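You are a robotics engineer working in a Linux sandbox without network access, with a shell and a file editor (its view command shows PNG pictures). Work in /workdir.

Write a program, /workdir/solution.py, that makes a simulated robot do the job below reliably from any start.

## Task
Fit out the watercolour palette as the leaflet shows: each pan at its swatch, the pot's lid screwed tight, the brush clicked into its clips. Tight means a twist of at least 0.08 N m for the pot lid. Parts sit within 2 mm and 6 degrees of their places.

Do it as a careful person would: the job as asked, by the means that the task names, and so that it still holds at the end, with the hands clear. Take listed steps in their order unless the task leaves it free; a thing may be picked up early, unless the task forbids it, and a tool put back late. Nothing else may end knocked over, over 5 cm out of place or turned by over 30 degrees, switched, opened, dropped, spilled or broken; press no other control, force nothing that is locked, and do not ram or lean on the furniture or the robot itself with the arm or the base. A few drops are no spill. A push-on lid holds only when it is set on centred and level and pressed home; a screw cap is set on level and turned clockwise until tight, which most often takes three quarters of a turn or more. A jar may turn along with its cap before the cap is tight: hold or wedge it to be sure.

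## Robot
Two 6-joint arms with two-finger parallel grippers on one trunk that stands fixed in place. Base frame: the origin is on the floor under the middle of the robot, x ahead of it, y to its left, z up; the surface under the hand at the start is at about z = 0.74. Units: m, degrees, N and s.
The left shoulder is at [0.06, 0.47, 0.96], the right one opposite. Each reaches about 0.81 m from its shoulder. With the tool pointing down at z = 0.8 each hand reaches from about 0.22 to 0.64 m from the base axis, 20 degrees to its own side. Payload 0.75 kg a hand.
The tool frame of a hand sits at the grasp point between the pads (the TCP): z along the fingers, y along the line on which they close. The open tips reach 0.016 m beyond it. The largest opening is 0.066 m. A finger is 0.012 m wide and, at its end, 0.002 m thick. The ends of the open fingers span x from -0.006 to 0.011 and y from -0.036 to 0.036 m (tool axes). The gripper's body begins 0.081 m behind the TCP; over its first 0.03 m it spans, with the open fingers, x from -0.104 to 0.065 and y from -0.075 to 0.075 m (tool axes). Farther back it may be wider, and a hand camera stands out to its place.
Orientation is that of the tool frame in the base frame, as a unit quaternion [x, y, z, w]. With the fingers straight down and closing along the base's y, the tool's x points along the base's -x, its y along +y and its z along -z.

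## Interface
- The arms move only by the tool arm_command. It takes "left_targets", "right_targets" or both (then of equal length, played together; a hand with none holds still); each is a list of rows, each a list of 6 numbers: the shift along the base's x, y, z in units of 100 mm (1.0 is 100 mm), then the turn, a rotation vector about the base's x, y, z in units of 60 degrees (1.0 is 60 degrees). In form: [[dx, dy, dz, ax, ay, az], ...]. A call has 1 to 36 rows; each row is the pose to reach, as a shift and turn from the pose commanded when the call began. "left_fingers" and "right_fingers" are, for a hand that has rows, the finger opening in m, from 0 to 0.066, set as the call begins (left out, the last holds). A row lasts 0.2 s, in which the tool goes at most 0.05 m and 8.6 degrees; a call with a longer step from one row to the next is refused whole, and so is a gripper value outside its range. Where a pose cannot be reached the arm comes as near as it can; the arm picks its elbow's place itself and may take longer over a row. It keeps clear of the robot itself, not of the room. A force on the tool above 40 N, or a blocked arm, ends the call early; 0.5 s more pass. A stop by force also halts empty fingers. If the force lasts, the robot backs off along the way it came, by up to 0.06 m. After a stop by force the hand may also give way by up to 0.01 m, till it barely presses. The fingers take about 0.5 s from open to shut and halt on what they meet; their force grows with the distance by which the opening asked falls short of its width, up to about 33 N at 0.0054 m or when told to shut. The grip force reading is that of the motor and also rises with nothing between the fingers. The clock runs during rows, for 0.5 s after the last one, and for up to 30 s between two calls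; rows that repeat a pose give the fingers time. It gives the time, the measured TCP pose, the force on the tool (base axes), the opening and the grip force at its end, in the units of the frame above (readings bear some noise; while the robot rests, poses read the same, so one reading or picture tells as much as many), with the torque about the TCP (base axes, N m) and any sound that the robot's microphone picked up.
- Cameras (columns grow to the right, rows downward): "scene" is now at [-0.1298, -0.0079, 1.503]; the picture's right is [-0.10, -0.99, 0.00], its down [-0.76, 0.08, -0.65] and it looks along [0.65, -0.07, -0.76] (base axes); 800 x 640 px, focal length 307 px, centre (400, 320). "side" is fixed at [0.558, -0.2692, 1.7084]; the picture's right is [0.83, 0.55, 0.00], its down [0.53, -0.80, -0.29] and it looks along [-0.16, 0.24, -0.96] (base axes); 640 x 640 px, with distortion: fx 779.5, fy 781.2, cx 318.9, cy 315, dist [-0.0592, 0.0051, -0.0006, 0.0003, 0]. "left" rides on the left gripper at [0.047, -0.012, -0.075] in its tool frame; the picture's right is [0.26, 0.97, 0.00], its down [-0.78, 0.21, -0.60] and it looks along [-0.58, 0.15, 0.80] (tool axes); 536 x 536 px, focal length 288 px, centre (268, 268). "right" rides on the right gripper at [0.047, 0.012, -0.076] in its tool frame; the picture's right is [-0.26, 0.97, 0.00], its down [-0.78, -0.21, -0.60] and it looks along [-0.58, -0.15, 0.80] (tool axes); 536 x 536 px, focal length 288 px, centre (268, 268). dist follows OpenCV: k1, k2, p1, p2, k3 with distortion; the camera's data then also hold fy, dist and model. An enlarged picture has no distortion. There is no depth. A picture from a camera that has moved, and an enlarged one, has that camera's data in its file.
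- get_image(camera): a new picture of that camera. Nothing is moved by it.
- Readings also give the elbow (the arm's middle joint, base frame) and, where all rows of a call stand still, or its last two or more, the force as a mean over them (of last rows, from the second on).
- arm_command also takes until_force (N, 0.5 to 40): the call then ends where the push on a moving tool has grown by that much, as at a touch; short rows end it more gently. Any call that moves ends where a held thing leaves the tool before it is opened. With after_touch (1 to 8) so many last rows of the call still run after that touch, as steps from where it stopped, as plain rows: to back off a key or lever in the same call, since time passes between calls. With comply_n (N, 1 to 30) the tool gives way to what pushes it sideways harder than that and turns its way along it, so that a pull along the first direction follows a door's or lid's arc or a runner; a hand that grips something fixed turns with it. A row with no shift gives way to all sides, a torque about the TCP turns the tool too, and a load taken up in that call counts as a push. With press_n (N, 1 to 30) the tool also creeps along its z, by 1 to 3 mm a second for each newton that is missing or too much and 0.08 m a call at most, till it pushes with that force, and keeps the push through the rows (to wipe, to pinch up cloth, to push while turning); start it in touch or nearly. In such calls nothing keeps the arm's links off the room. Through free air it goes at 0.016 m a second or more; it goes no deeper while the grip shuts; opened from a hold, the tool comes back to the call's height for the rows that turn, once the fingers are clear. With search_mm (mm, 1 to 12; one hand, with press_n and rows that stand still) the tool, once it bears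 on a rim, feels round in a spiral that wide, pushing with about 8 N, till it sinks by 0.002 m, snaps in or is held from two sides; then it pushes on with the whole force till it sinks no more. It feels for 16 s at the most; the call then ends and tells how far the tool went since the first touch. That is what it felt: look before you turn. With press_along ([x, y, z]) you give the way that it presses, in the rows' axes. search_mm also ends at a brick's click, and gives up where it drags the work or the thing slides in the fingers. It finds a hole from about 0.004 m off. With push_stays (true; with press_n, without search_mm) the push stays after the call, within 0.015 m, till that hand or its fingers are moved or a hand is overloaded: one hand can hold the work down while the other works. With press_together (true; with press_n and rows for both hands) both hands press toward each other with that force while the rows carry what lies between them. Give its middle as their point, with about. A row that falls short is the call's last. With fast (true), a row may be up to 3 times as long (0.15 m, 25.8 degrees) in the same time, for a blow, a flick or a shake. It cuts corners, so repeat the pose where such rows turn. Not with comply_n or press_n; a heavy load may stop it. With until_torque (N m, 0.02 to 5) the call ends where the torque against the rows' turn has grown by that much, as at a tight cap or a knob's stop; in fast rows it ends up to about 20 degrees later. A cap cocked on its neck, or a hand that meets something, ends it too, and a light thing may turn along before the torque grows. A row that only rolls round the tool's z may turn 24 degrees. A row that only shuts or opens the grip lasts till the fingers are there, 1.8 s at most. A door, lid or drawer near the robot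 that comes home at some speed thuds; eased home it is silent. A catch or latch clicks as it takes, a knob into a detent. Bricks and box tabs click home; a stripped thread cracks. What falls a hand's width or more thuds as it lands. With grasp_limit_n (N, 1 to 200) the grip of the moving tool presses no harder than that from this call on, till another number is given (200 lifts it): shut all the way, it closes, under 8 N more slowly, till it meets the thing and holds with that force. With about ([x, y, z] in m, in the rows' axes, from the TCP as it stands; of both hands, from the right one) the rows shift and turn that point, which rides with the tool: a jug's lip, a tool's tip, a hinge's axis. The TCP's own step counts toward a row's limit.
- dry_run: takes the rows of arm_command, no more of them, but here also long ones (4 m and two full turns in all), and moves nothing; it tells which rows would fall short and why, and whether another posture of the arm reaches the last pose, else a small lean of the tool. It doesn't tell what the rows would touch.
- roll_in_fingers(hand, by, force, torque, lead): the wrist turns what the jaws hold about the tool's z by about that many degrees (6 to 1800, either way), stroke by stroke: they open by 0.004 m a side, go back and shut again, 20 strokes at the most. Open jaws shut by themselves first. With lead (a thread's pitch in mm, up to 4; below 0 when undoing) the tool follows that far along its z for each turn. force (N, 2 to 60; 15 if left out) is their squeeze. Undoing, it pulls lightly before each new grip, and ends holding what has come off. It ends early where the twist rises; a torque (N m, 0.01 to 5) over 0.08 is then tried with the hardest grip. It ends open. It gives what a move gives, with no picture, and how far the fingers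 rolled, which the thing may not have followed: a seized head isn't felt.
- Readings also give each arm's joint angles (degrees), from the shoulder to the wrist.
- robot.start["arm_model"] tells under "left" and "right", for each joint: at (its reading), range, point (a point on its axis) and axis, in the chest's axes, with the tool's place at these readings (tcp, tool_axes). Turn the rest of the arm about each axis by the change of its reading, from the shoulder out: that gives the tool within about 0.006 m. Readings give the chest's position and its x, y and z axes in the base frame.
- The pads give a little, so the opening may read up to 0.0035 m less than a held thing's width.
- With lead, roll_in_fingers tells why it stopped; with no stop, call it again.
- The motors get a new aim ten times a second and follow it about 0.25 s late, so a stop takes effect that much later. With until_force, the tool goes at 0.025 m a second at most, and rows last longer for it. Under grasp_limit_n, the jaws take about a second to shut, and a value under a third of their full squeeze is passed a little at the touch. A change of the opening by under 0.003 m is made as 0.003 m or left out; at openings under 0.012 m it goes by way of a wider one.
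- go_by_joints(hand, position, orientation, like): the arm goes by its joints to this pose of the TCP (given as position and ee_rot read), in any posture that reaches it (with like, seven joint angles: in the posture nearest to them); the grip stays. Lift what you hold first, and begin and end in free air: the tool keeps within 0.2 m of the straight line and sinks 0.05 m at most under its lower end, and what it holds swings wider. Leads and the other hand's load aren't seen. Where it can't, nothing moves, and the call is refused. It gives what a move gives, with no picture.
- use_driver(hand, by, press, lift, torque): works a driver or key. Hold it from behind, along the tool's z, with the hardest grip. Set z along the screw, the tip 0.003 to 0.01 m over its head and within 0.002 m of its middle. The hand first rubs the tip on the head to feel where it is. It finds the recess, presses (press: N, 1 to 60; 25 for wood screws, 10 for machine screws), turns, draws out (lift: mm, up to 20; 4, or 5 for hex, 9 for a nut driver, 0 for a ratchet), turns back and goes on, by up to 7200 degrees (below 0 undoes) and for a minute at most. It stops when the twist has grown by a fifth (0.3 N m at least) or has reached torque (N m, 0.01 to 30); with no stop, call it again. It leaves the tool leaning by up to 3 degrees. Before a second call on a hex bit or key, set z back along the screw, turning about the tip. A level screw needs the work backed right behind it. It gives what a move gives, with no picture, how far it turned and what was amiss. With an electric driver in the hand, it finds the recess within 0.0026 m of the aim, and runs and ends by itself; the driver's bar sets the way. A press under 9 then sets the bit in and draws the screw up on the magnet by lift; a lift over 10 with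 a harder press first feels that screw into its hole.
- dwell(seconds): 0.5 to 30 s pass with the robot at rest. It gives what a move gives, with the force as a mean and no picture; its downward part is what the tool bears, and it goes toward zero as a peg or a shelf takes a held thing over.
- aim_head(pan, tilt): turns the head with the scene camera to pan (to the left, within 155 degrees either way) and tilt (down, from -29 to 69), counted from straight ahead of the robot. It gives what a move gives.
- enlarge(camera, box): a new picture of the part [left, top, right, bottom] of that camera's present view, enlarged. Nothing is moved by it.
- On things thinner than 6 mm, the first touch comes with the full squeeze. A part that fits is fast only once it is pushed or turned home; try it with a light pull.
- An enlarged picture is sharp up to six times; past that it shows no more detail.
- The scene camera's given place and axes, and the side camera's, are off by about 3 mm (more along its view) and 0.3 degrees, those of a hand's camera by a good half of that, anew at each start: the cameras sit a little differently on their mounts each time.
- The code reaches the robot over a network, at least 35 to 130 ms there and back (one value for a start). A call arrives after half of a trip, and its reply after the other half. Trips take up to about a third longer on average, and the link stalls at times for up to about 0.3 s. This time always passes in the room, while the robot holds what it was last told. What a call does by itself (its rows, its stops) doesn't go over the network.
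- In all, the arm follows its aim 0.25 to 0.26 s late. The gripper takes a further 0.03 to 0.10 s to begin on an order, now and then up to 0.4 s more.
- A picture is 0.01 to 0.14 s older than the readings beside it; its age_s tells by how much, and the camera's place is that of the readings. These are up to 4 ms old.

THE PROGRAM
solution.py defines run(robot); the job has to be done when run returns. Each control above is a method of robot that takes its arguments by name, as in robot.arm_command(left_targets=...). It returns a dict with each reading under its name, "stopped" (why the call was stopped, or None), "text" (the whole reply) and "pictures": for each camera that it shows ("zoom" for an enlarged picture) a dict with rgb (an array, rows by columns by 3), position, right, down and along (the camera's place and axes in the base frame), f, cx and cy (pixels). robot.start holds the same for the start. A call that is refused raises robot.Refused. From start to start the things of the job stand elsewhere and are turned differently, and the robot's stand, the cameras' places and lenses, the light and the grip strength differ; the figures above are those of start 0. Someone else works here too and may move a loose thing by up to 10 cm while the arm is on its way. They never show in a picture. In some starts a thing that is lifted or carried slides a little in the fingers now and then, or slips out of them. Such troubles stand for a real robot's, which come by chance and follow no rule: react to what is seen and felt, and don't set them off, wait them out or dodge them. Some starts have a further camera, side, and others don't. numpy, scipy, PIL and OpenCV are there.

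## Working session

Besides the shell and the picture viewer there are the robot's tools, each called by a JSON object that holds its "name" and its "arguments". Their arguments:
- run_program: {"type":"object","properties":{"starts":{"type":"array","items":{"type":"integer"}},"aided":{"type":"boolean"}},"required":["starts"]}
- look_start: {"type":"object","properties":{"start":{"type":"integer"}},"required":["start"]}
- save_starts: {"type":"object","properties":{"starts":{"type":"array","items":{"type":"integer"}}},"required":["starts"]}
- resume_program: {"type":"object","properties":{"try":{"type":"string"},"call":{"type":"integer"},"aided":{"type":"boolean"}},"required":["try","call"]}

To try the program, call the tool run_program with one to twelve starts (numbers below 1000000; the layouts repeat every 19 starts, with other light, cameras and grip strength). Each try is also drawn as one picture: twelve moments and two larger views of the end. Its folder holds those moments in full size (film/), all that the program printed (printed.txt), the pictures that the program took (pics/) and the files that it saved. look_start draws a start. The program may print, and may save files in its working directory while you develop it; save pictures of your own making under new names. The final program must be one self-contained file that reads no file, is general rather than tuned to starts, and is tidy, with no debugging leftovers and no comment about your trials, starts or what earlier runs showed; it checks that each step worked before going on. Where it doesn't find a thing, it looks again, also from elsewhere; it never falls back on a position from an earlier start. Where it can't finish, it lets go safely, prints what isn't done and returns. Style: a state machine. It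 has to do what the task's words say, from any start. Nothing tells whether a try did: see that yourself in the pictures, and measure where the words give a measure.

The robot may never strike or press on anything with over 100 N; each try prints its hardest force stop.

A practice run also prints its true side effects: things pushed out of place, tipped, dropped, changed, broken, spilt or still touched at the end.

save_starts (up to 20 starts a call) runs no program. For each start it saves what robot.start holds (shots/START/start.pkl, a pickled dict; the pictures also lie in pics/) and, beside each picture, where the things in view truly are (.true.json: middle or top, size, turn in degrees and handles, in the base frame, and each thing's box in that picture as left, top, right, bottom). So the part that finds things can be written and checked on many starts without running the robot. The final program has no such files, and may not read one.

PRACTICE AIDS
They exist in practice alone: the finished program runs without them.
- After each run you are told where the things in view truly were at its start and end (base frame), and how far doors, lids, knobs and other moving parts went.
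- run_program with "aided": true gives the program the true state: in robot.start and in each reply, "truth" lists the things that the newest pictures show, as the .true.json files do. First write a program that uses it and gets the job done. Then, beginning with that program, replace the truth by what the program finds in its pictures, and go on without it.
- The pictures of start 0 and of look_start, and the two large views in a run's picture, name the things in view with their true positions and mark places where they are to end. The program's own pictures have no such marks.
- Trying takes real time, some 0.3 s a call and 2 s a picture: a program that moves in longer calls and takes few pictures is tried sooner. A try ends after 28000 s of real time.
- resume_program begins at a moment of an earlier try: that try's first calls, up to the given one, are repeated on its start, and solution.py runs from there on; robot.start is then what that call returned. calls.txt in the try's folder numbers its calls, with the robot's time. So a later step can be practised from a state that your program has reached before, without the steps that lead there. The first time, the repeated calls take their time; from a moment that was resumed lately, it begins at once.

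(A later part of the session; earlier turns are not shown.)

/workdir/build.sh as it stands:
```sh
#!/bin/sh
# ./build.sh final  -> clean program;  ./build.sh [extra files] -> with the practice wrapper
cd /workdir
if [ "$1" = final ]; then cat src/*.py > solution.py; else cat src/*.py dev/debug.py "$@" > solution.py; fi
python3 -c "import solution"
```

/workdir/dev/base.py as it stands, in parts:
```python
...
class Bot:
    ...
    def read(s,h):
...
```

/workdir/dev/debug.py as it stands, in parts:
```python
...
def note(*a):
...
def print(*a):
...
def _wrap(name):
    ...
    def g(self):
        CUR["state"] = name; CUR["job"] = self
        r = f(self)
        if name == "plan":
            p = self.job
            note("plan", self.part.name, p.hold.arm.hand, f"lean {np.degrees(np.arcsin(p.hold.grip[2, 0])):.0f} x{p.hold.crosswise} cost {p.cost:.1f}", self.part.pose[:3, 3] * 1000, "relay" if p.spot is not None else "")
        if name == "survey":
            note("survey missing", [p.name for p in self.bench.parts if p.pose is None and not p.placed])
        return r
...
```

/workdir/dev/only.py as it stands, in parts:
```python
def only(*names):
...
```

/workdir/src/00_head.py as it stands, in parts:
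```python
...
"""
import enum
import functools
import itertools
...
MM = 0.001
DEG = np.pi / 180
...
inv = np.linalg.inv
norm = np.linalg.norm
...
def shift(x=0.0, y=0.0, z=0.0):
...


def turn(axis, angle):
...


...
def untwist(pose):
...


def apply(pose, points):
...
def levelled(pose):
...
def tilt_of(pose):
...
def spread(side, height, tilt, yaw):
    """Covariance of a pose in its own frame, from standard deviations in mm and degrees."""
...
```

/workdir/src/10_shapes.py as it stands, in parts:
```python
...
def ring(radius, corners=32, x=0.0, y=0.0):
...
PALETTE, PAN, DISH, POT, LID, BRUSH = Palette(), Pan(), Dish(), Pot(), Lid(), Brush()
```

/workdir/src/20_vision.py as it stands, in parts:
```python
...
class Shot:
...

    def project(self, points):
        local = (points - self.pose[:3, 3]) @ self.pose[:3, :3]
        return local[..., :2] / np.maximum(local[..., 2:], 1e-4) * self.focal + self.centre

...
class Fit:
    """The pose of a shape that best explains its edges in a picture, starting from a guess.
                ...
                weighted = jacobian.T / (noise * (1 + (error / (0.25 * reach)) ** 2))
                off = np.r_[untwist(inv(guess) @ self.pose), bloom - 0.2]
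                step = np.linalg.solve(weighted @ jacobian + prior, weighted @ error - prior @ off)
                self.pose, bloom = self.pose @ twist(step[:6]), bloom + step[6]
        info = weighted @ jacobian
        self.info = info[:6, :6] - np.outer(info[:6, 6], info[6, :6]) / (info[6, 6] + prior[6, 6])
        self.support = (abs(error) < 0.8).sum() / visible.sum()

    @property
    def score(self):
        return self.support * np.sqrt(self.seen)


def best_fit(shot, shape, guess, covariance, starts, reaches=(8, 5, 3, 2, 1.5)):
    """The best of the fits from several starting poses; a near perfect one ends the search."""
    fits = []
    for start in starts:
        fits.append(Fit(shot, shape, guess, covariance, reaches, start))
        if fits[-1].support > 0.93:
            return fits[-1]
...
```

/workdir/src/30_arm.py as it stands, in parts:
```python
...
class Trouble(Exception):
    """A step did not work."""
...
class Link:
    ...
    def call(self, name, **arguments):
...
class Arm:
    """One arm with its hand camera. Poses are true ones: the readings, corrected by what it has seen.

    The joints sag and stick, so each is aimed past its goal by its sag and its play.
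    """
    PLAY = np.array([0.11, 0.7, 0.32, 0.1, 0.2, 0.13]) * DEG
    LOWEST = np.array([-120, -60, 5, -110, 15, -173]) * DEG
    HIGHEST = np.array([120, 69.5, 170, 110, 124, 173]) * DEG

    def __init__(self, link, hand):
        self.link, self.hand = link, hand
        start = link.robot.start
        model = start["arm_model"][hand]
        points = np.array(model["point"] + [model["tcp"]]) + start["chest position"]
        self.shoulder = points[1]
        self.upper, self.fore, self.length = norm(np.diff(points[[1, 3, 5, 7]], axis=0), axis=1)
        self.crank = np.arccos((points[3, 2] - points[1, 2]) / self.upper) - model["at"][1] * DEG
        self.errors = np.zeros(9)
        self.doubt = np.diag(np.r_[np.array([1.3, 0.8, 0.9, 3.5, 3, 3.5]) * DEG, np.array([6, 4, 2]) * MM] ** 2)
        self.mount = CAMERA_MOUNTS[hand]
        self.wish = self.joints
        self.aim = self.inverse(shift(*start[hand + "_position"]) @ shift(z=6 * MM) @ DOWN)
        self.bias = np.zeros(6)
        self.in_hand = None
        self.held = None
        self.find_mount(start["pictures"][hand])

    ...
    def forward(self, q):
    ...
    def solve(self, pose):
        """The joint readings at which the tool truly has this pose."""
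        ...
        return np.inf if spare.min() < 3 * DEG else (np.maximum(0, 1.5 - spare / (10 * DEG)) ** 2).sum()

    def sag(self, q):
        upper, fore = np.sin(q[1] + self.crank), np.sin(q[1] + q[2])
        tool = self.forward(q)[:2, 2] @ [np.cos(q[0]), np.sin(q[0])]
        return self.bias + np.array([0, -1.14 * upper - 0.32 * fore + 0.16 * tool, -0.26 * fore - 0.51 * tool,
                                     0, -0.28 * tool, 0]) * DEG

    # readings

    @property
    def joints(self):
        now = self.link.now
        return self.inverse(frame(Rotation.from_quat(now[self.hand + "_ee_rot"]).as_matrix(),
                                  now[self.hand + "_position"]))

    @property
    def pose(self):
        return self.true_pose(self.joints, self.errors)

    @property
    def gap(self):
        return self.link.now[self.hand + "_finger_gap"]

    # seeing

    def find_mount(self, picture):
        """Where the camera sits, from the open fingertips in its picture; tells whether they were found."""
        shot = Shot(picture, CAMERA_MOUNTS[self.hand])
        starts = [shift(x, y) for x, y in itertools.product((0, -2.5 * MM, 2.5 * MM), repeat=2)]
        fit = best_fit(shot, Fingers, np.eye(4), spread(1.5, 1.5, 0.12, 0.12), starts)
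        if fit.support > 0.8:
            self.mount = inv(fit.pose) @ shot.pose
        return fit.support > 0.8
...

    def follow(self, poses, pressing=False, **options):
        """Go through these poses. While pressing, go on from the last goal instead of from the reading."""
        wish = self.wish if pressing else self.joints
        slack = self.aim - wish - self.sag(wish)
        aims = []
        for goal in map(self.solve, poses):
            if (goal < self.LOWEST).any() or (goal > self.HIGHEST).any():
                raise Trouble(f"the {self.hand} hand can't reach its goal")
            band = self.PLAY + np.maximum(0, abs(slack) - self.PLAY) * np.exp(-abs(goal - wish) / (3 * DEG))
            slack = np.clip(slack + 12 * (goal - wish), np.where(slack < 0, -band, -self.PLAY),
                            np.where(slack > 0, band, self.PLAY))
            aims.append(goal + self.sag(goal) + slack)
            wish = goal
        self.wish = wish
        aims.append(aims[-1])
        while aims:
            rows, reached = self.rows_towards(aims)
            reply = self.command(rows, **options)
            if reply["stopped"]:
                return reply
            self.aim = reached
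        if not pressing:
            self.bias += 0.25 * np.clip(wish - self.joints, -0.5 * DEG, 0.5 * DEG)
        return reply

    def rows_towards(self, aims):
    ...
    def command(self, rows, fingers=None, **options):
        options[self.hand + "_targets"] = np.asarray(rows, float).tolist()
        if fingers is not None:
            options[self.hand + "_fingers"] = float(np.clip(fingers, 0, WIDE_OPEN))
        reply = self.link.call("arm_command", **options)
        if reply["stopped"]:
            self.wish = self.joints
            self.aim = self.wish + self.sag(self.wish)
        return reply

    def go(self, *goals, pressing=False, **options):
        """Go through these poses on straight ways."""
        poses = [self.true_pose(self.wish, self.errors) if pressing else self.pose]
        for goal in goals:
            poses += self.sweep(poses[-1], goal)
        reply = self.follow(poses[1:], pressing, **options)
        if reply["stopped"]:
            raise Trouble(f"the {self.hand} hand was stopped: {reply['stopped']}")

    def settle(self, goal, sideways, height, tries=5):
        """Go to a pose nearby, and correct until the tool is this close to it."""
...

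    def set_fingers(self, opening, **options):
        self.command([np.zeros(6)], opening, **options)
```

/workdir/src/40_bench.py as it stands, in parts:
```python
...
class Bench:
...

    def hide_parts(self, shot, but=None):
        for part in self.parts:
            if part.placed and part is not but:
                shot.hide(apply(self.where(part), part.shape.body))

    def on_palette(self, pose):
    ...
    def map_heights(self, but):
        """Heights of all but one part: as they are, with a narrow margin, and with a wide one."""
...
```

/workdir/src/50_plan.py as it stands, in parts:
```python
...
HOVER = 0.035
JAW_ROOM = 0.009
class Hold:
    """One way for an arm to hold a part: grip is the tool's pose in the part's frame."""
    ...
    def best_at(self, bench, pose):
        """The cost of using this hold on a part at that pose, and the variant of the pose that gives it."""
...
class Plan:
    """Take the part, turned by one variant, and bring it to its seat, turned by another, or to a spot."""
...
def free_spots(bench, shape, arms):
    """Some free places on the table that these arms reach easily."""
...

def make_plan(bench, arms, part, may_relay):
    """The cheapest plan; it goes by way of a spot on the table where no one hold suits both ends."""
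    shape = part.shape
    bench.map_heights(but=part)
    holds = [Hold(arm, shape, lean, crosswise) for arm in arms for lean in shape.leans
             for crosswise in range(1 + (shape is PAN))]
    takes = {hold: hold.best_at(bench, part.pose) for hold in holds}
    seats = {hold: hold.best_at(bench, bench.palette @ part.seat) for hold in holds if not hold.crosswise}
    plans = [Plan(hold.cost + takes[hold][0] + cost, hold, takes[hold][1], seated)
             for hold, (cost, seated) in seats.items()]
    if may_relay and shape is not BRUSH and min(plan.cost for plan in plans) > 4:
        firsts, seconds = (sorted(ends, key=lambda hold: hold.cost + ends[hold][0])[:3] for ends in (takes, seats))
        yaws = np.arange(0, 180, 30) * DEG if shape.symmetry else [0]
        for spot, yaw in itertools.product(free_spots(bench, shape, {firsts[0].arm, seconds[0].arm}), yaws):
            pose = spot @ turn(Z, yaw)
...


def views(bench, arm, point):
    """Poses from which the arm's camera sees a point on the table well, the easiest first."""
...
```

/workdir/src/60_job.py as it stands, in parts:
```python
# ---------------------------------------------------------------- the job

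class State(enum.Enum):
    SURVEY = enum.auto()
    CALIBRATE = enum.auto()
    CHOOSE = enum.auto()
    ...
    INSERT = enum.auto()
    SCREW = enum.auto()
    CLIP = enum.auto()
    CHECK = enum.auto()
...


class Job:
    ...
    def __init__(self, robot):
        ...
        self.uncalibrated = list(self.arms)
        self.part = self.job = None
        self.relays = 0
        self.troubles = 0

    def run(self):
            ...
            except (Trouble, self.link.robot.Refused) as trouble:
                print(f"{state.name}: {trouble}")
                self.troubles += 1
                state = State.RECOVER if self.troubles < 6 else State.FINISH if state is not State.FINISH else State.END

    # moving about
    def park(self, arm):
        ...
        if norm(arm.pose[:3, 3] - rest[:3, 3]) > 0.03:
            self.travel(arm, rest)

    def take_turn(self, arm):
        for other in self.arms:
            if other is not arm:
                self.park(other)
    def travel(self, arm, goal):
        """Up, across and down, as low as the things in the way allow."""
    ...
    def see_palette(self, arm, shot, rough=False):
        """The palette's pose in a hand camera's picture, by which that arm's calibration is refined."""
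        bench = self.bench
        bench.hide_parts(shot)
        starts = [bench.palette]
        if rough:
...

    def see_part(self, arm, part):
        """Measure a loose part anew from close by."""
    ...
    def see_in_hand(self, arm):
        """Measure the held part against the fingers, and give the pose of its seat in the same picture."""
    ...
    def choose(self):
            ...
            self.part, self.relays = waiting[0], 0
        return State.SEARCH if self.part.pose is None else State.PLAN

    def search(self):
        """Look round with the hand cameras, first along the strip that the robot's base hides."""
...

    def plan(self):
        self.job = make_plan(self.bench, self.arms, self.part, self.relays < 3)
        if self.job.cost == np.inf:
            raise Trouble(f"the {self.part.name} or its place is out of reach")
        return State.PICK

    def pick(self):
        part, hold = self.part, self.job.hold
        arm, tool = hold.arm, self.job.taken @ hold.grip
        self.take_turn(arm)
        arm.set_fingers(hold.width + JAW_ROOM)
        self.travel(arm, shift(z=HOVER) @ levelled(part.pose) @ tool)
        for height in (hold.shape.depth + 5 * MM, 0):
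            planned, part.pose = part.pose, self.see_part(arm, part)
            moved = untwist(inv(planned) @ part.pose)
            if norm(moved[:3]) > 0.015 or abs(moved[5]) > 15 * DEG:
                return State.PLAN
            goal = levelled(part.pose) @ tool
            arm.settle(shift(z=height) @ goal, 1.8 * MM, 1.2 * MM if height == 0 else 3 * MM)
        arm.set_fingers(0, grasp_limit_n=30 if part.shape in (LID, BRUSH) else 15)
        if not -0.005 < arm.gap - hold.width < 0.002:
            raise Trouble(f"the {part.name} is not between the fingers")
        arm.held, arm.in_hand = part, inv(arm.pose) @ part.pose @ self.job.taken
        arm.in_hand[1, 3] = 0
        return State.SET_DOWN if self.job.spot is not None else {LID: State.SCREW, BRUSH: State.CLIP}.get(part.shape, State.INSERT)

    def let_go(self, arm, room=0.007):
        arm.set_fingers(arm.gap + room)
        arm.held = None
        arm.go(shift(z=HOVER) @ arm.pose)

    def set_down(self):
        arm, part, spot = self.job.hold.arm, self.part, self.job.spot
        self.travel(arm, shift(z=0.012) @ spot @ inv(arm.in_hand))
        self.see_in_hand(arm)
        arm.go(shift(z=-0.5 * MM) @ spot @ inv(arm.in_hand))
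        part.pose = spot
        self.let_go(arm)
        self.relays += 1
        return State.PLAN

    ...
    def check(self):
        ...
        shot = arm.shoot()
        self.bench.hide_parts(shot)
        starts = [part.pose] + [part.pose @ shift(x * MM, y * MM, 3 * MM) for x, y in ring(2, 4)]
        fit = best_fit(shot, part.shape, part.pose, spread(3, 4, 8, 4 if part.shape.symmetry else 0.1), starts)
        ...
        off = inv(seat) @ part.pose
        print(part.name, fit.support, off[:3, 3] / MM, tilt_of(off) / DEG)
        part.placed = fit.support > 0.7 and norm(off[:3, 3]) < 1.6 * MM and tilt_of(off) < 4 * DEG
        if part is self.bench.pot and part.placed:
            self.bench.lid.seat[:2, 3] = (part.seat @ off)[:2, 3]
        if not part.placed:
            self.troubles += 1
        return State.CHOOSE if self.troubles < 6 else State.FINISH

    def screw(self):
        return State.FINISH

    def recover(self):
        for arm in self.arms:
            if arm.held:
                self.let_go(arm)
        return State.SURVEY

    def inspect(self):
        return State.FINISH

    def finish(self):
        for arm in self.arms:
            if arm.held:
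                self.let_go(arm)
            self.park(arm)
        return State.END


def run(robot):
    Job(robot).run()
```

```bash
cd /workdir && python3 - <<'E'
import re
p='src/30_arm.py';s=open(p).read()
s=s.replace('''    LOWEST = np.array([-120''','''    STIFFNESS = np.array([70, 440, 450, 16, 60, 15])
    LOWEST = np.array([-120''')
s=s.replace('''        self.bias = np.zeros(6)
        self.in_hand''','''        self.bias, self.load = np.zeros(6), np.zeros(6)
        self.aim_known = True
        self.in_hand''')
s=s.replace('''    # readings

''','''    def give(self, q, push):
        """How far the joints give way when the tool pushes downwards with this force."""
        drop = [self.forward(q)[2, 3] - self.forward(q + step)[2, 3] for step in np.eye(6) * 1e-5]
        return push * np.array(drop) / 1e-5 / self.STIFFNESS

    # readings

''')
s=s.replace('''    # seeing
''','''    @property
    def force(self):
        return self.link.now[self.hand + "_wrist_force"][2]

    @property
    def torque(self):
        """The clockwise twist of the hand, from how far the roll joint trails its aim."""
        return (self.aim[5] - self.joints[5] - self.bias[5] - self.PLAY[5]) * self.STIFFNESS[5]

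    # seeing
''')
s=s.replace('''    def follow(self, poses, pressing=False, **options):
        """Go through these poses. While pressing, go on from the last goal instead of from the reading."""
        wish = self.wish if pressing else self.joints
        slack = self.aim - wish - self.sag(wish)
''','''    def follow(self, poses, pressing=False, push=0.0):
        """Go through these poses. While pressing, go on from the last goal instead of from the reading."""
        wish = self.wish if pressing else self.joints
        slack = self.aim - wish - self.sag(wish) - self.load
        self.load = self.give(wish, push)
''')
s=s.replace("aims.append(goal + self.sag(goal) + slack)","aims.append(goal + self.sag(goal) + slack + self.load)")
s=s.replace('''            reply = self.command(rows, **options)
            if reply["stopped"]:
                return reply
            self.aim = reached
        if not pressing:
            self.bias += 0.25 * np.clip(wish - self.joints, -0.5 * DEG, 0.5 * DEG)
        return reply
''','''            self.command(rows)
            self.aim = reached
        if not pressing:
            self.bias += 0.25 * np.clip(wish - self.joints, -0.5 * DEG, 0.5 * DEG)
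''')
s=s.replace('''        reply = self.link.call("arm_command", **options)
        if reply["stopped"]:
            self.wish = self.joints
            self.aim = self.wish + self.sag(self.wish)
        return reply

    def go(self, *goals, pressing=False, **options):
        """Go through these poses on straight ways."""
''','''        stopped = self.link.call("arm_command", **options)["stopped"]
        if stopped:
            self.wish, self.load, self.aim_known = self.joints, np.zeros(6), False
            self.aim = self.wish + self.sag(self.wish)
            raise Trouble(f"the {self.hand} hand was stopped: {stopped}")

    def renew_aim(self):
        """A stop leaves the commanded pose unknown; a move by the joints sets it outright."""
        pose = self.forward(self.aim)
        self.link.call("go_by_joints", hand=self.hand, position=pose[:3, 3].tolist(),
                       orientation=Rotation.from_matrix(pose[:3, :3]).as_quat().tolist())
        self.aim_known = True

    def go(self, *goals, pressing=False, push=0.0):
        """Go through these poses on straight ways."""
''')
s=s.replace('''        reply = self.follow(poses[1:], pressing, **options)
        if reply["stopped"]:
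            raise Trouble(f"the {self.hand} hand was stopped: {reply['stopped']}")
''','''        self.follow(poses[1:], pressing, push)
''')
s=s.replace('''    def set_fingers(''','''    def at_own_height(self, goal):
        return shift(z=self.pose[2, 3] - goal[2, 3]) @ goal

    def feel_down(self, goal):
        """Sink towards a pose in small steps until the tool bears on something; gives the way left."""
        bias = self.bias.copy()
        for _ in range(14):
            height = self.pose[2, 3]
            self.go(shift(z=-2 * MM) @ self.at_own_height(goal))
            lag = (self.aim - self.joints - self.sag(self.joints))[1]
            bears = height - self.pose[2, 3] < 0.6 * MM and (lag > 1.3 * DEG or self.force > 9)
            if bears or self.pose[2, 3] < goal[2, 3]:
                break
        self.bias, self.wish = bias, self.joints
        return self.pose[2, 3] - goal[2, 3]

    def set_fingers(''')
open(p,'w').write(s)

p='src/50_plan.py';s=open(p).read()
a=s.index('def make_plan');b=s.index('def views')
s=s[:a]+'''def make_plan(bench, arms, part, may_relay, kept=None):
    """The cheapest plan; it goes by way of a spot on the table where no one hold suits both ends.

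    kept is the hold that an arm already has on the part.
    """
    shape = part.shape
    bench.map_heights(but=part)
    holds = [Hold(arm, shape, lean, crosswise) for arm in arms for lean in shape.leans
             for crosswise in range(1 + (shape is PAN))]
    takes = {kept: (0.0, None)} if kept else {hold: hold.best_at(bench, part.pose) for hold in holds}
    seats = {hold: hold.best_at(bench, bench.palette @ part.seat) for hold in holds + [kept]
             if hold and not hold.crosswise}
    plans = [Plan(hold.cost + cost + seats[hold][0], hold, taken, seats[hold][1])
             for hold, (cost, taken) in takes.items() if hold in seats]
    if may_relay and shape is not BRUSH and all(plan.cost > 4 for plan in plans):
        firsts, seconds = (sorted(ends, key=lambda hold: hold.cost + ends[hold][0])[:3] for ends in (takes, seats))
        yaws = np.arange(0, 180, 30) * DEG if shape.symmetry else [0]
        for spot, yaw in itertools.product(free_spots(bench, shape, {firsts[0].arm, seconds[0].arm}), yaws):
            pose = spot @ turn(Z, yaw)
            onward = 4 + min(hold.cost + hold.best_at(bench, pose)[0] + seats[hold][0] for hold in seconds)
            for hold in firsts:
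                cost, variant = hold.best_at(bench, pose)
                plans.append(Plan(onward + hold.cost + takes[hold][0] + cost, hold, takes[hold][1],
                                  spot=pose @ variant))
    plans = [plan for plan in plans if plan.cost < np.inf]
    if not plans:
        raise Trouble(f"the {part.name} or its place is out of reach")
    return min(plans, key=lambda plan: plan.cost)


'''+s[b:]
open(p,'w').write(s)

p='src/60_job.py';s=open(p).read()
s=s.replace("    SCREW = enum.auto()\n","    PUT_ON = enum.auto()\n    TIGHTEN = enum.auto()\n")
s=s.replace('''        self.part = self.job = None
        self.relays = 0
        self.troubles = 0
''','''        self.part = self.route = None
        self.relays = self.strokes = self.troubles = 0
''')
s=s.replace("self.job.","self.route.")
s=s.replace('''                print(f"{state.name}: {trouble}")
                self.troubles += 1
                state = State.RECOVER if self.troubles < 6 else State.FINISH if state is not State.FINISH else State.END
''','''                print(f"{state.name.lower()}: {trouble}")
                self.troubles += 1
                state = State.END if state is State.FINISH else State.RECOVER if self.troubles < 8 else State.FINISH
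''')
s=s.replace('''            self.travel(arm, rest)

''','''            self.travel(arm, rest)
        if not arm.aim_known:
            arm.renew_aim()

''')
a=s.index('    def plan(self)');b=s.index('    def set_down')
s=s[:a]+'''    def plan(self):
        kept = self.route.hold if any(arm.held for arm in self.arms) else None
        self.route = make_plan(self.bench, self.arms, self.part, self.relays < 3, kept)
        return self.onward() if kept else State.PICK

    def onward(self):
        if self.route.spot is not None:
            return State.SET_DOWN
        return {LID: State.PUT_ON, BRUSH: State.CLIP}.get(self.part.shape, State.INSERT)

    def take(self, variant):
        """Go to the part, measure it and grip it. Tells False if it lies too far from where it was."""
        part, hold = self.part, self.route.hold
        arm, tool = hold.arm, variant @ hold.grip
        self.take_turn(arm)
        arm.set_fingers(hold.width + JAW_ROOM)
        self.travel(arm, shift(z=HOVER) @ levelled(part.pose) @ tool)
        for height in (hold.shape.depth + 5 * MM, 0):
            planned, part.pose = part.pose, self.see_part(arm, part)
            moved = untwist(inv(planned) @ part.pose)
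            if norm(moved[:3]) > 0.015 or abs(moved[5]) > 15 * DEG:
                return False
            goal = levelled(part.pose) @ tool
            arm.settle(shift(z=height) @ goal, 1.8 * MM, 1.2 * MM if height == 0 else 3 * MM)
        arm.set_fingers(0, grasp_limit_n=30 if part.shape in (LID, BRUSH) else 15)
        if not -0.005 < arm.gap - hold.width < 0.002:
            raise Trouble(f"the {part.name} is not between the fingers")
        arm.held, arm.in_hand = part, inv(arm.pose) @ part.pose @ variant
        arm.in_hand[1, 3] = 0
        return True

    def pick(self):
        return self.onward() if self.take(self.route.taken) else State.PLAN

    def let_go(self, arm, room=0.007):
        arm.set_fingers(arm.gap + room)
        arm.held = None
        arm.go(shift(z=HOVER) @ arm.pose)

'''+s[b:]
a=s.index('        print(part.name, fit.support');b=s.index('    def inspect')
s=s[:a]+'''        part.placed = fit.support > 0.7 and norm(off[:3, 3]) < 1.6 * MM and tilt_of(off) < 4 * DEG
        note("check", part.name, fit.support, off[:3, 3] / MM, tilt_of(off) / DEG, part.placed)
        if not part.placed:
            raise Trouble(f"the {part.name} does not sit in its place")
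        self.troubles = 0
        return State.CHOOSE

    def wound_back(self, arm, pose, in_hand):
        """The turn of the lid at this pose that leaves the wrist a whole stroke."""
        return turn(Z, arm.solve(pose @ inv(in_hand))[5] + STROKE / 2)

    def put_on(self):
        """Set the lid on the pot, feeling round for the place at which it sinks over the neck."""
        bench, arm = self.bench, self.route.hold.arm
        spin = self.wound_back(arm, bench.palette @ bench.lid.seat, arm.in_hand)
        self.travel(arm, shift(z=0.02) @ bench.palette @ bench.lid.seat @ spin @ inv(arm.in_hand))
        shot = self.see_in_hand(arm)
        pot = bench.palette @ bench.pot.seat
        neck = Fit(shot, POT, self.see_palette(arm, shot.copy()) @ bench.pot.seat, spread(1, 0.2, 0.1, 0.1))
        note("neck", neck.support, neck.seen, untwist(inv(bench.palette @ bench.pot.seat) @ neck.pose) * 1000)
        for x, y in [(0, 0), (0, 0), *ring(1.2, 5), *ring(2.2, 7)]:
            arm.settle(shift(z=11 * MM) @ bench.palette @ bench.lid.seat @ spin @ inv(arm.in_hand), 2 * MM, 2 * MM)
            seat = self.see_palette(arm, self.see_in_hand(arm)) @ bench.lid.seat @ spin
            goal = shift(x * MM, y * MM) @ seat @ inv(arm.in_hand)
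            arm.settle(shift(z=11 * MM) @ goal, 0.7 * MM, 1.5 * MM)
            left = arm.feel_down(goal)
            note("entry", x, y, left / MM)
            if left < 6 * MM:
                self.strokes = 0
                return State.TIGHTEN
            arm.go(shift(z=4 * MM) @ arm.pose)
        raise Trouble("the lid does not go onto the pot")

    def tighten(self):
        """One stroke of the wrist. The lid is pressed down, so that the pot can't turn along lightly."""
        lid, hold = self.part, self.route.hold
        arm = hold.arm
        if not arm.held and not self.take(self.wound_back(arm, levelled(lid.pose), inv(hold.grip))):
            raise Trouble("the lid is not on the pot")
        start, firm = levelled(arm.pose @ arm.in_hand), 0
        for angle in np.arange(1, 9) * STROKE / 8:
            arm.go(arm.at_own_height(start @ turn(Z, -angle) @ inv(arm.in_hand)), pressing=True, push=18)
            firm = firm + 1 if arm.torque > 0.14 else 0
            now = self.link.now
            note(f"turn {angle / DEG:.0f}", apply(inv(self.bench.palette @ lid.seat), (arm.pose @ arm.in_hand)[:3, 3]) / MM, f"{arm.torque:.2f}", now[arm.hand + "_wrist_force"], now[arm.hand + "_ft_torque"], now["text"].split("\\n")[-1][:60] * ("head" not in now["text"].split("\\n")[-1]))
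            if firm == 3:
                break
        arm.go(arm.pose)
        lid.pose = arm.pose @ arm.in_hand
        self.let_go(arm)
        self.strokes += 1
        if firm < 3 and self.strokes > 4:
            raise Trouble("the lid does not get tight")
        return State.CHECK if firm == 3 else State.TIGHTEN

    def clip(self):
        """Lay the brush on its clips and press ever harder until it snaps in."""
        arm, part = self.route.hold.arm, self.part
        seat = self.bench.palette @ part.seat @ self.route.seated
        self.travel(arm, shift(z=0.025) @ seat @ inv(arm.in_hand))
        for sideways in (1.5, 0.7):
            seat = self.see_palette(arm, self.see_in_hand(arm)) @ part.seat @ self.route.seated
            goal = seat @ inv(arm.in_hand)
            arm.settle(shift(z=11 * MM) @ goal, sideways * MM, 2 * MM)
        left = arm.feel_down(goal)
        note("clip touch", left / MM)
        for push in (8, 14, 20, 26, 31):
            arm.go(arm.at_own_height(goal), pressing=True, push=push)
            now = self.link.now
            note("clip", push, apply(inv(seat), (arm.pose @ arm.in_hand)[:3, 3]) / MM, now[arm.hand + "_wrist_force"], [l for l in now["text"].split("\\n") if not l.startswith(("left", "right", "time", "chest", "head"))])
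        arm.go(arm.pose)
        part.pose = seat
        self.let_go(arm, 0.005)
        return State.CHECK

    def recover(self):
        for arm in self.arms:
            if arm.held and arm.gap < self.route.hold.width - 0.005:
                arm.held = None
            if not arm.held:
                arm.set_fingers(max(arm.gap, self.route.hold.width + 0.005) if self.route else arm.gap)
            arm.go(shift(z=HOVER * (arm.pose[2, 3] < 0.85)) @ arm.pose)
        return State.SURVEY

'''+s[b:]
s=s.replace('''        return State.SEARCH if self.part.pose is None else State.PLAN

    def search''','''        in_hand = any(arm.held for arm in self.arms)
        return State.SEARCH if self.part.pose is None and not in_hand else State.PLAN

    def search''')
s=s.replace('''# ---------------------------------------------------------------- the job
''','''# ---------------------------------------------------------------- the job

STROKE = 320 * DEG

''')
open(p,'w').write(s)
p='src/20_vision.py';s=open(p).read()
s=s.replace('''    def project(self, points):''','''    def copy(self):
        twin = copy.copy(self)
        twin.hidden = self.hidden.copy()
        return twin

    def project(self, points):''')
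open(p,'w').write(s)
p='src/00_head.py';s=open(p).read()
s=s.replace("import enum\n","import copy\nimport enum\n")
open(p,'w').write(s)
p='dev/debug.py';s=open(p).read()
s=s.replace("p = self.job\n","p = self.route\n").replace("self.part.pose[:3, 3] * 1000","self.part.pose[:3, 3] * 1000 if self.part.pose is not None else None")
open(p,'w').write(s)
E
cat > dev/x4.py <<'E'
only("mixing dish", "pot", "lid", "brush")
E
./build.sh dev/only.py dev/x4.py
```

```text
(no output)
```

{"name": "run_program", "arguments": {"starts": [0,2], "aided": true}}

```text
start 0: the program ran to its end; ended at 739 s after 342 calls; force stops 0; side effects: none; picture: runs/016_start0/film.png
truly, at the start (base frame, m): watercolour palette middle [0.425, -0.052, 0.748], turned -90.0 degrees; paint pan middle [0.427, 0.194, 0.747], turned -132.0 degrees; paint pan middle [0.382, 0.134, 0.747], turned -66.0 degrees; paint pan middle [0.515, 0.13, 0.747], turned 42.0 degrees; paint pan middle [0.24, 0.167, 0.747], turned -173.0 degrees; paint pan middle [0.324, 0.186, 0.747], turned 129.0 degrees; paint pan middle [0.503, 0.217, 0.747], turned -152.0 degrees; paint pan middle [0.281, 0.253, 0.747], turned -100.0 degrees; paint pan middle [0.452, 0.117, 0.747], turned 52.0 degrees; mixing dish middle [0.52, -0.226, 0.748], turned 1.0 degrees; water pot middle [0.397, -0.234, 0.759], turned -22.0 degrees; pot lid middle [0.31, -0.332, 0.746], turned 164.0 degrees; travel brush middle [0.239, -0.191, 0.752], turned -101.0 degrees; brush rest middle [0.24, -0.187, 0.746], turned -101.0 degrees; mould rib middle [0.282, 0.355, 0.747], turned -90.0 degrees; mould rib middle [0.282, 0.4, 0.747], turned -90.0 degrees
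truly, at the end (base frame, m): watercolour palette middle [0.424, -0.054, 0.748], turned -90.0 degrees; paint pan middle [0.427, 0.194, 0.747], turned -132.0 degrees; paint pan middle [0.382, 0.134, 0.747], turned -66.0 degrees; paint pan middle [0.515, 0.13, 0.747], turned 42.0 degrees; paint pan middle [0.24, 0.167, 0.747], turned -173.0 degrees; paint pan middle [0.324, 0.186, 0.747], turned 129.0 degrees; paint pan middle [0.503, 0.217, 0.747], turned -152.0 degrees; paint pan middle [0.281, 0.253, 0.747], turned -100.0 degrees; paint pan middle [0.452, 0.117, 0.747], turned 52.0 degrees; mixing dish middle [0.371, -0.004, 0.756], turned -90.0 degrees; water pot middle [0.367, -0.13, 0.767], turned -116.0 degrees; pot lid middle [0.367, -0.13, 0.786], turned 53.0 degrees; travel brush middle [0.239, -0.191, 0.752], turned -101.0 degrees; mould rib middle [0.282, 0.445, 0.747], turned -90.0 degrees; mould rib middle [0.282, 0.4, 0.747], turned -90.0 degrees; mould rib middle [0.282, 0.49, 0.747], turned -90.0 degrees
[47] pick: the lid is not where it was
[95] tighten: the lid is not where it was
[137] search: the lid is nowhere to be seen
[178] search: the lid is nowhere to be seen
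[219] search: the lid is nowhere to be seen
[259] search: the lid is nowhere to be seen
[300] search: the lid is nowhere to be seen
[341] search: the lid is nowhere to be seen

start 2: the program ran to its end; ended at 848 s after 373 calls; force stops 0; side effects: none; picture: runs/016_start2/film.png
truly, at the start (base frame, m): watercolour palette middle [0.481, -0.067, 0.748], turned -91.0 degrees; paint pan middle [0.415, 0.199, 0.747], turned 132.0 degrees; paint pan middle [0.241, 0.087, 0.747], turned 2.0 degrees; paint pan middle [0.578, 0.167, 0.747], turned -164.0 degrees; paint pan middle [0.296, 0.136, 0.747], turned -78.0 degrees; paint pan middle [0.35, 0.28, 0.747], turned 170.0 degrees; paint pan middle [0.482, 0.237, 0.747], turned -26.0 degrees; paint pan middle [0.301, 0.23, 0.747], turned 86.0 degrees; paint pan middle [0.473, 0.144, 0.747], turned 116.0 degrees; mixing dish middle [0.549, -0.346, 0.748], turned 15.0 degrees; water pot middle [0.437, -0.245, 0.759], turned -172.0 degrees; pot lid middle [0.343, -0.316, 0.746], turned 96.0 degrees; travel brush middle [0.268, -0.143, 0.752], turned -77.0 degrees; brush rest middle [0.268, -0.139, 0.746], turned -77.0 degrees; mould rib middle [0.282, 0.355, 0.747], turned -90.0 degrees; mould rib middle [0.282, 0.4, 0.747], turned -90.0 degrees
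truly, at the end (base frame, m): watercolour palette middle [0.48, -0.067, 0.748], turned -91.0 degrees; paint pan middle [0.415, 0.199, 0.747], turned 132.0 degrees; paint pan middle [0.241, 0.087, 0.747], turned 2.0 degrees; paint pan middle [0.578, 0.167, 0.747], turned -164.0 degrees; paint pan middle [0.296, 0.136, 0.747], turned -78.0 degrees; paint pan middle [0.35, 0.28, 0.747], turned 170.0 degrees; paint pan middle [0.482, 0.237, 0.747], turned -26.0 degrees; paint pan middle [0.301, 0.23, 0.747], turned 86.0 degrees; paint pan middle [0.473, 0.144, 0.747], turned 116.0 degrees; mixing dish middle [0.427, -0.015, 0.756], turned 89.0 degrees; water pot middle [0.42, -0.14, 0.767], turned 91.0 degrees; pot lid middle [0.42, -0.14, 0.786], turned -19.0 degrees; travel brush middle [0.268, -0.143, 0.752], turned -77.0 degrees; mould rib middle [0.282, 0.4, 0.747], turned -90.0 degrees; mould rib middle [0.282, 0.445, 0.747], turned -90.0 degrees; mould rib middle [0.282, 0.355, 0.747], turned -90.0 degrees
[86] tighten: the lid is not where it was
[128] search: the lid is nowhere to be seen
[168] search: the lid is nowhere to be seen
[209] search: the lid is nowhere to be seen
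[250] search: the lid is nowhere to be seen
[291] search: the lid is nowhere to be seen
[332] search: the lid is nowhere to be seen
[372] search: the lid is nowhere to be seen
```

```bash
cd /workdir && head -40 runs/016_start0/notes.txt | cut -c1-200; head -24 runs/016_start2/notes.txt | cut -c1-200; python3 dev/show.py 016_start0 44 100 0.6 5
```

```text
[6] survey missing []
[10] plan mixing dish right lean 0 x0 cost 0.0 [ 524.88 -225.5   756.35] 
[27] check mixing dish 0.96875 [0.21 0.99 0.88] 0.06407589480523444 True
[27] plan pot right lean 0 x0 cost 0.0 [ 401.7  -234.04  779.35] 
[44] check pot 0.9736842105263158 [0.18 0.01 0.65] 0.08138604677727293 True
[44] plan lid right lean 0 x0 cost 0.1 [ 314.7  -332.73  753.58] 
[47] pick: the lid is not where it was
[56] survey missing []
[56] plan lid right lean 0 x0 cost 0.0 [ 405.77 -298.93  753.38] 
[66] neck 1.0 0.175 [-0.38  0.19 -0.1   3.12 -5.04  0.01]
[79] entry 0 0 3.281574725966241
[80] turn 40 [-0.29  1.3   2.99] 0.02 [-4.2, -3.2, 17.2] [0.17, -0.09, 0.01] 
[81] turn 80 [0.19 1.41 2.55] 0.16 [1.7, 2.5, 21.0] [-0.22, 0.23, 0.01] 
[82] turn 120 [0.32 0.79 2.37] 0.04 [3.6, 3.9, 11.4] [-0.29, 0.2, 0.09] 
[83] turn 160 [-0.04 -0.03  2.2 ] 0.07 [3.1, 2.8, 5.8] [-0.11, 0.26, 0.0] 
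[84] turn 200 [ 0.01 -0.23  1.79] -0.07 [1.8, 1.5, 5.5] [0.2, 0.03, 0.0] 
[85] turn 240 [ 0.61 -0.37  1.5 ] 0.03 [2.1, 1.7, 7.2] [-0.19, 0.18, 0.04] 
[86] turn 280 [ 0.13 -0.07  1.42] 0.07 [-5.7, -5.6, 14.8] [0.08, -0.12, 0.11] 
[87] turn 320 [-0.23  0.45  0.91] -0.00 [-4.8, -4.6, 13.4] [0.17, -0.13, 0.1] 
[95] tighten: the lid is not where it was
[105] survey missing ['lid']
[137] search: the lid is nowhere to be seen
[146] survey missing ['lid']
[178] search: the lid is nowhere to be seen
[187] survey missing ['lid']
[219] search: the lid is nowhere to be seen
[228] survey missing ['lid']
[259] search: the lid is nowhere to be seen
[268] survey missing ['lid']
[300] search: the lid is nowhere to be seen
[309] survey missing ['lid']
[341] search: the lid is nowhere to be seen
[6] survey missing []
[10] plan mixing dish right lean -10 x0 cost 0.3 [ 544.29 -350.07  755.54] 
[30] check mixing dish 0.9867549668874173 [-0.5  -0.42  1.1 ] 0.14684013734400586 True
[30] plan pot right lean 0 x0 cost 0.0 [ 433.64 -250.02  778.6 ] 
[48] check pot 0.9342105263157895 [-0.63  0.6   0.56] 0.05107812107094761 True
[48] plan lid right lean 0 x0 cost 0.0 [ 339.55 -320.13  753.14] 
[58] neck 1.0 0.1794871794871795 [-0.8   0.67  0.4  -0.86 -1.   -0.  ]
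[70] entry 0 0 4.061751474660591
[71] turn 40 [-0.63  1.97  2.91] 0.07 [-4.0, -3.5, 16.5] [0.12, -0.32, 0.06] 
[72] turn 80 [-0.39  1.92  2.51] 0.23 [-1.1, -1.3, 17.0] [-0.09, -0.11, 0.1] 
[73] turn 120 [-0.09  1.61  2.12] 0.18 [-2.7, -2.5, 17.9] [-0.05, -0.15, 0.07] 
[74] turn 160 [-0.14  1.36  1.92] 0.08 [-0.7, -0.2, 17.6] [-0.26, 0.18, 0.06] 
[75] turn 200 [-0.49  0.67  1.42] 0.05 [-2.4, -2.7, 14.8] [0.1, -0.28, 0.06] 
[76] turn 240 [-0.91  0.86  1.22] 0.08 [1.5, 0.7, 5.4] [0.11, -0.21, 0.02] 
[77] turn 280 [-0.69  0.62  1.12] -0.04 [2.6, 1.9, 4.1] [0.11, -0.2, 0.01] 
[78] turn 320 [-0.67  0.97  0.81] -0.03 [2.0, 1.3, 3.9] [0.15, -0.2, -0.02] 
[86] tighten: the lid is not where it was
[96] survey missing ['lid']
[128] search: the lid is nowhere to be seen
[137] survey missing ['lid']
[168] search: the lid is nowhere to be seen
[177] survey missing ['lid']
[209] search: the lid is nowhere to be seen
[218] survey missing ['lid']
```

View /workdir/v/a.png

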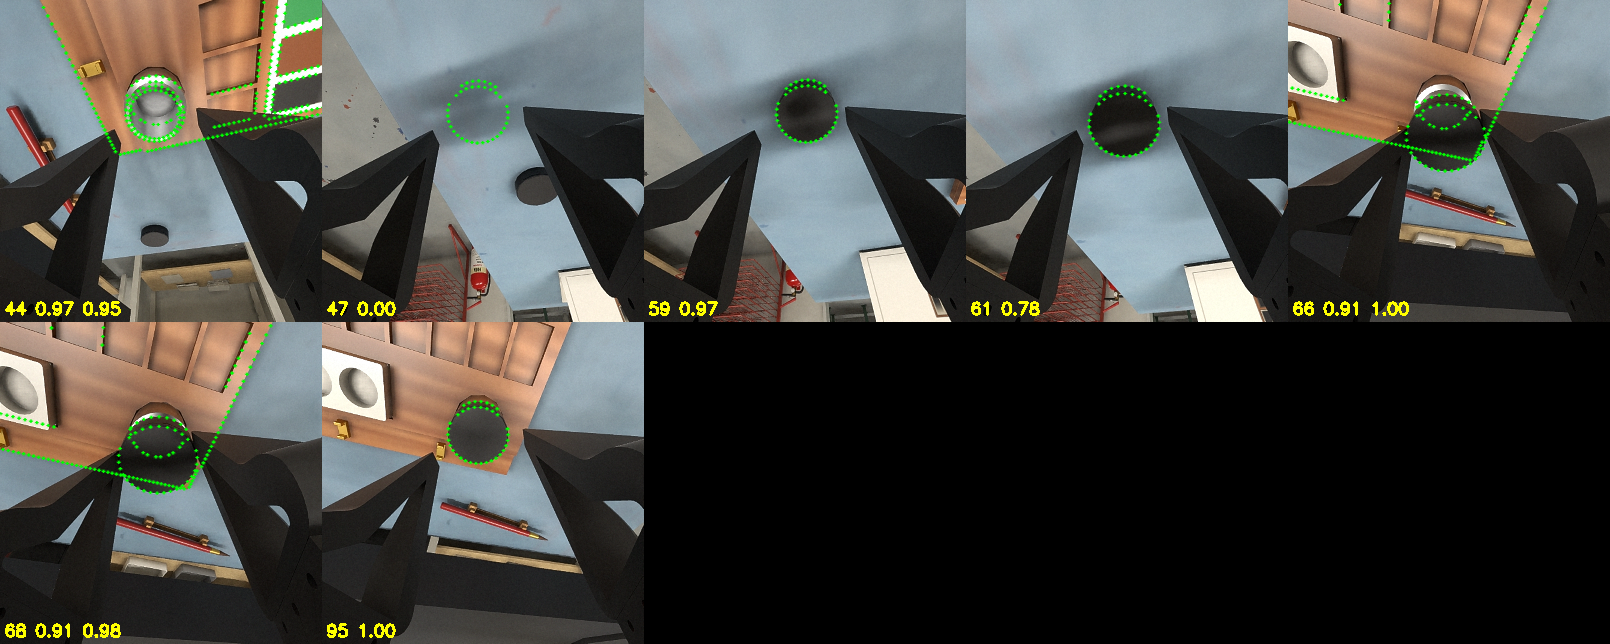

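```bash
cd /workdir && python3 - <<'E'
p='src/30_arm.py';s=open(p).read()
s=s.replace('''            aims.append(goal + self.sag(goal) + slack + self.load)''','''            if push:
                slack[1] = self.PLAY[1]
            aims.append(goal + self.sag(goal) + slack + self.load)''')
open(p,'w').write(s)
p='src/40_bench.py';s=open(p).read()
s=s.replace('''    def hide_parts(self, shot, but=None):
        for part in self.parts:
            if part.placed and part is not but:
''','''    def hide_parts(self, shot, but=None):
        """Mask the placed parts, except one and what it covers."""
        for part in self.parts:
            if part.placed and part is not but and not (part is self.pot and but is self.lid):
''')
open(p,'w').write(s)
p='src/60_job.py';s=open(p).read()
s=s.replace('''        bench.hide_parts(shot)
        starts = [part.pose] + [shift''','''        bench.hide_parts(shot, but=part)
        starts = [part.pose] + [shift''')
s=s.replace('''        self.bench.hide_parts(shot)
        starts = [part.pose] + [part.pose @''','''        self.bench.hide_parts(shot, but=part)
        starts = [part.pose] + [part.pose @''')
s=s.replace("if firm == 3:\n                break","if firm == 5:\n                break").replace("firm < 3 and self.strokes > 4","firm < 3 and self.strokes > 2").replace("State.CHECK if firm == 3 else","State.CHECK if firm >= 3 else").replace("self.troubles < 8","self.troubles < 3")
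open(p,'w').write(s)
E
./build.sh dev/only.py dev/x4.py
```

```text
(no output)
```

{"name": "run_program", "arguments": {"starts": [0,2], "aided": true}}

```text
start 0: the program ran to its end; ended at 257 s after 181 calls; force stops 0; side effects: none; picture: runs/017_start0/film.png
truly, at the start (base frame, m): watercolour palette middle [0.425, -0.052, 0.748], turned -90.0 degrees; paint pan middle [0.427, 0.194, 0.747], turned -132.0 degrees; paint pan middle [0.382, 0.134, 0.747], turned -66.0 degrees; paint pan middle [0.515, 0.13, 0.747], turned 42.0 degrees; paint pan middle [0.24, 0.167, 0.747], turned -173.0 degrees; paint pan middle [0.324, 0.186, 0.747], turned 129.0 degrees; paint pan middle [0.503, 0.217, 0.747], turned -152.0 degrees; paint pan middle [0.281, 0.253, 0.747], turned -100.0 degrees; paint pan middle [0.452, 0.117, 0.747], turned 52.0 degrees; mixing dish middle [0.52, -0.226, 0.748], turned 1.0 degrees; water pot middle [0.397, -0.234, 0.759], turned -22.0 degrees; pot lid middle [0.31, -0.332, 0.746], turned 164.0 degrees; travel brush middle [0.239, -0.191, 0.752], turned -101.0 degrees; brush rest middle [0.24, -0.187, 0.746], turned -101.0 degrees; mould rib middle [0.282, 0.355, 0.747], turned -90.0 degrees; mould rib middle [0.282, 0.4, 0.747], turned -90.0 degrees
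truly, at the end (base frame, m): watercolour palette middle [0.424, -0.054, 0.748], turned -90.0 degrees; paint pan middle [0.427, 0.194, 0.747], turned -132.0 degrees; paint pan middle [0.382, 0.134, 0.747], turned -66.0 degrees; paint pan middle [0.515, 0.13, 0.747], turned 42.0 degrees; paint pan middle [0.24, 0.167, 0.747], turned -173.0 degrees; paint pan middle [0.324, 0.186, 0.747], turned 129.0 degrees; paint pan middle [0.503, 0.217, 0.747], turned -152.0 degrees; paint pan middle [0.281, 0.253, 0.747], turned -100.0 degrees; paint pan middle [0.452, 0.117, 0.747], turned 52.0 degrees; mixing dish middle [0.371, -0.003, 0.756], turned -90.0 degrees; water pot middle [0.367, -0.128, 0.767], turned -119.0 degrees; pot lid middle [0.367, -0.128, 0.784], turned -145.0 degrees; travel brush middle [0.329, -0.056, 0.756], turned -90.0 degrees; mould rib middle [0.282, 0.445, 0.747], turned -90.0 degrees; mould rib middle [0.282, 0.4, 0.747], turned -90.0 degrees; mould rib middle [0.282, 0.49, 0.747], turned -90.0 degrees
[156] check: the brush does not sit in its place
[168] pick: the brush is not where it was
[180] pick: the brush is not where it was

start 2: the program ran to its end; ended at 288 s after 180 calls; force stops 0; side effects: none; picture: runs/017_start2/film.png
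truly, at the start (base frame, m): watercolour palette middle [0.481, -0.067, 0.748], turned -91.0 degrees; paint pan middle [0.415, 0.199, 0.747], turned 132.0 degrees; paint pan middle [0.241, 0.087, 0.747], turned 2.0 degrees; paint pan middle [0.578, 0.167, 0.747], turned -164.0 degrees; paint pan middle [0.296, 0.136, 0.747], turned -78.0 degrees; paint pan middle [0.35, 0.28, 0.747], turned 170.0 degrees; paint pan middle [0.482, 0.237, 0.747], turned -26.0 degrees; paint pan middle [0.301, 0.23, 0.747], turned 86.0 degrees; paint pan middle [0.473, 0.144, 0.747], turned 116.0 degrees; mixing dish middle [0.549, -0.346, 0.748], turned 15.0 degrees; water pot middle [0.437, -0.245, 0.759], turned -172.0 degrees; pot lid middle [0.343, -0.316, 0.746], turned 96.0 degrees; travel brush middle [0.268, -0.143, 0.752], turned -77.0 degrees; brush rest middle [0.268, -0.139, 0.746], turned -77.0 degrees; mould rib middle [0.282, 0.355, 0.747], turned -90.0 degrees; mould rib middle [0.282, 0.4, 0.747], turned -90.0 degrees
truly, at the end (base frame, m): watercolour palette middle [0.479, -0.068, 0.748], turned -91.0 degrees; paint pan middle [0.415, 0.199, 0.747], turned 132.0 degrees; paint pan middle [0.241, 0.087, 0.747], turned 2.0 degrees; paint pan middle [0.578, 0.167, 0.747], turned -164.0 degrees; paint pan middle [0.296, 0.136, 0.747], turned -78.0 degrees; paint pan middle [0.35, 0.28, 0.747], turned 170.0 degrees; paint pan middle [0.482, 0.237, 0.747], turned -26.0 degrees; paint pan middle [0.301, 0.23, 0.747], turned 86.0 degrees; paint pan middle [0.473, 0.144, 0.747], turned 116.0 degrees; mixing dish middle [0.427, -0.015, 0.756], turned 89.0 degrees; water pot middle [0.42, -0.14, 0.767], turned 164.0 degrees; pot lid middle [0.42, -0.14, 0.784],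 turned -175.0 degrees; travel brush middle [0.384, -0.068, 0.756], turned -91.0 degrees; mould rib middle [0.282, 0.4, 0.747], turned -90.0 degrees; mould rib middle [0.282, 0.445, 0.747], turned -90.0 degrees; mould rib middle [0.282, 0.355, 0.747], turned -90.0 degrees
[155] check: the brush does not sit in its place
[167] pick: the brush is not where it was
[179] pick: the brush is not where it was
```

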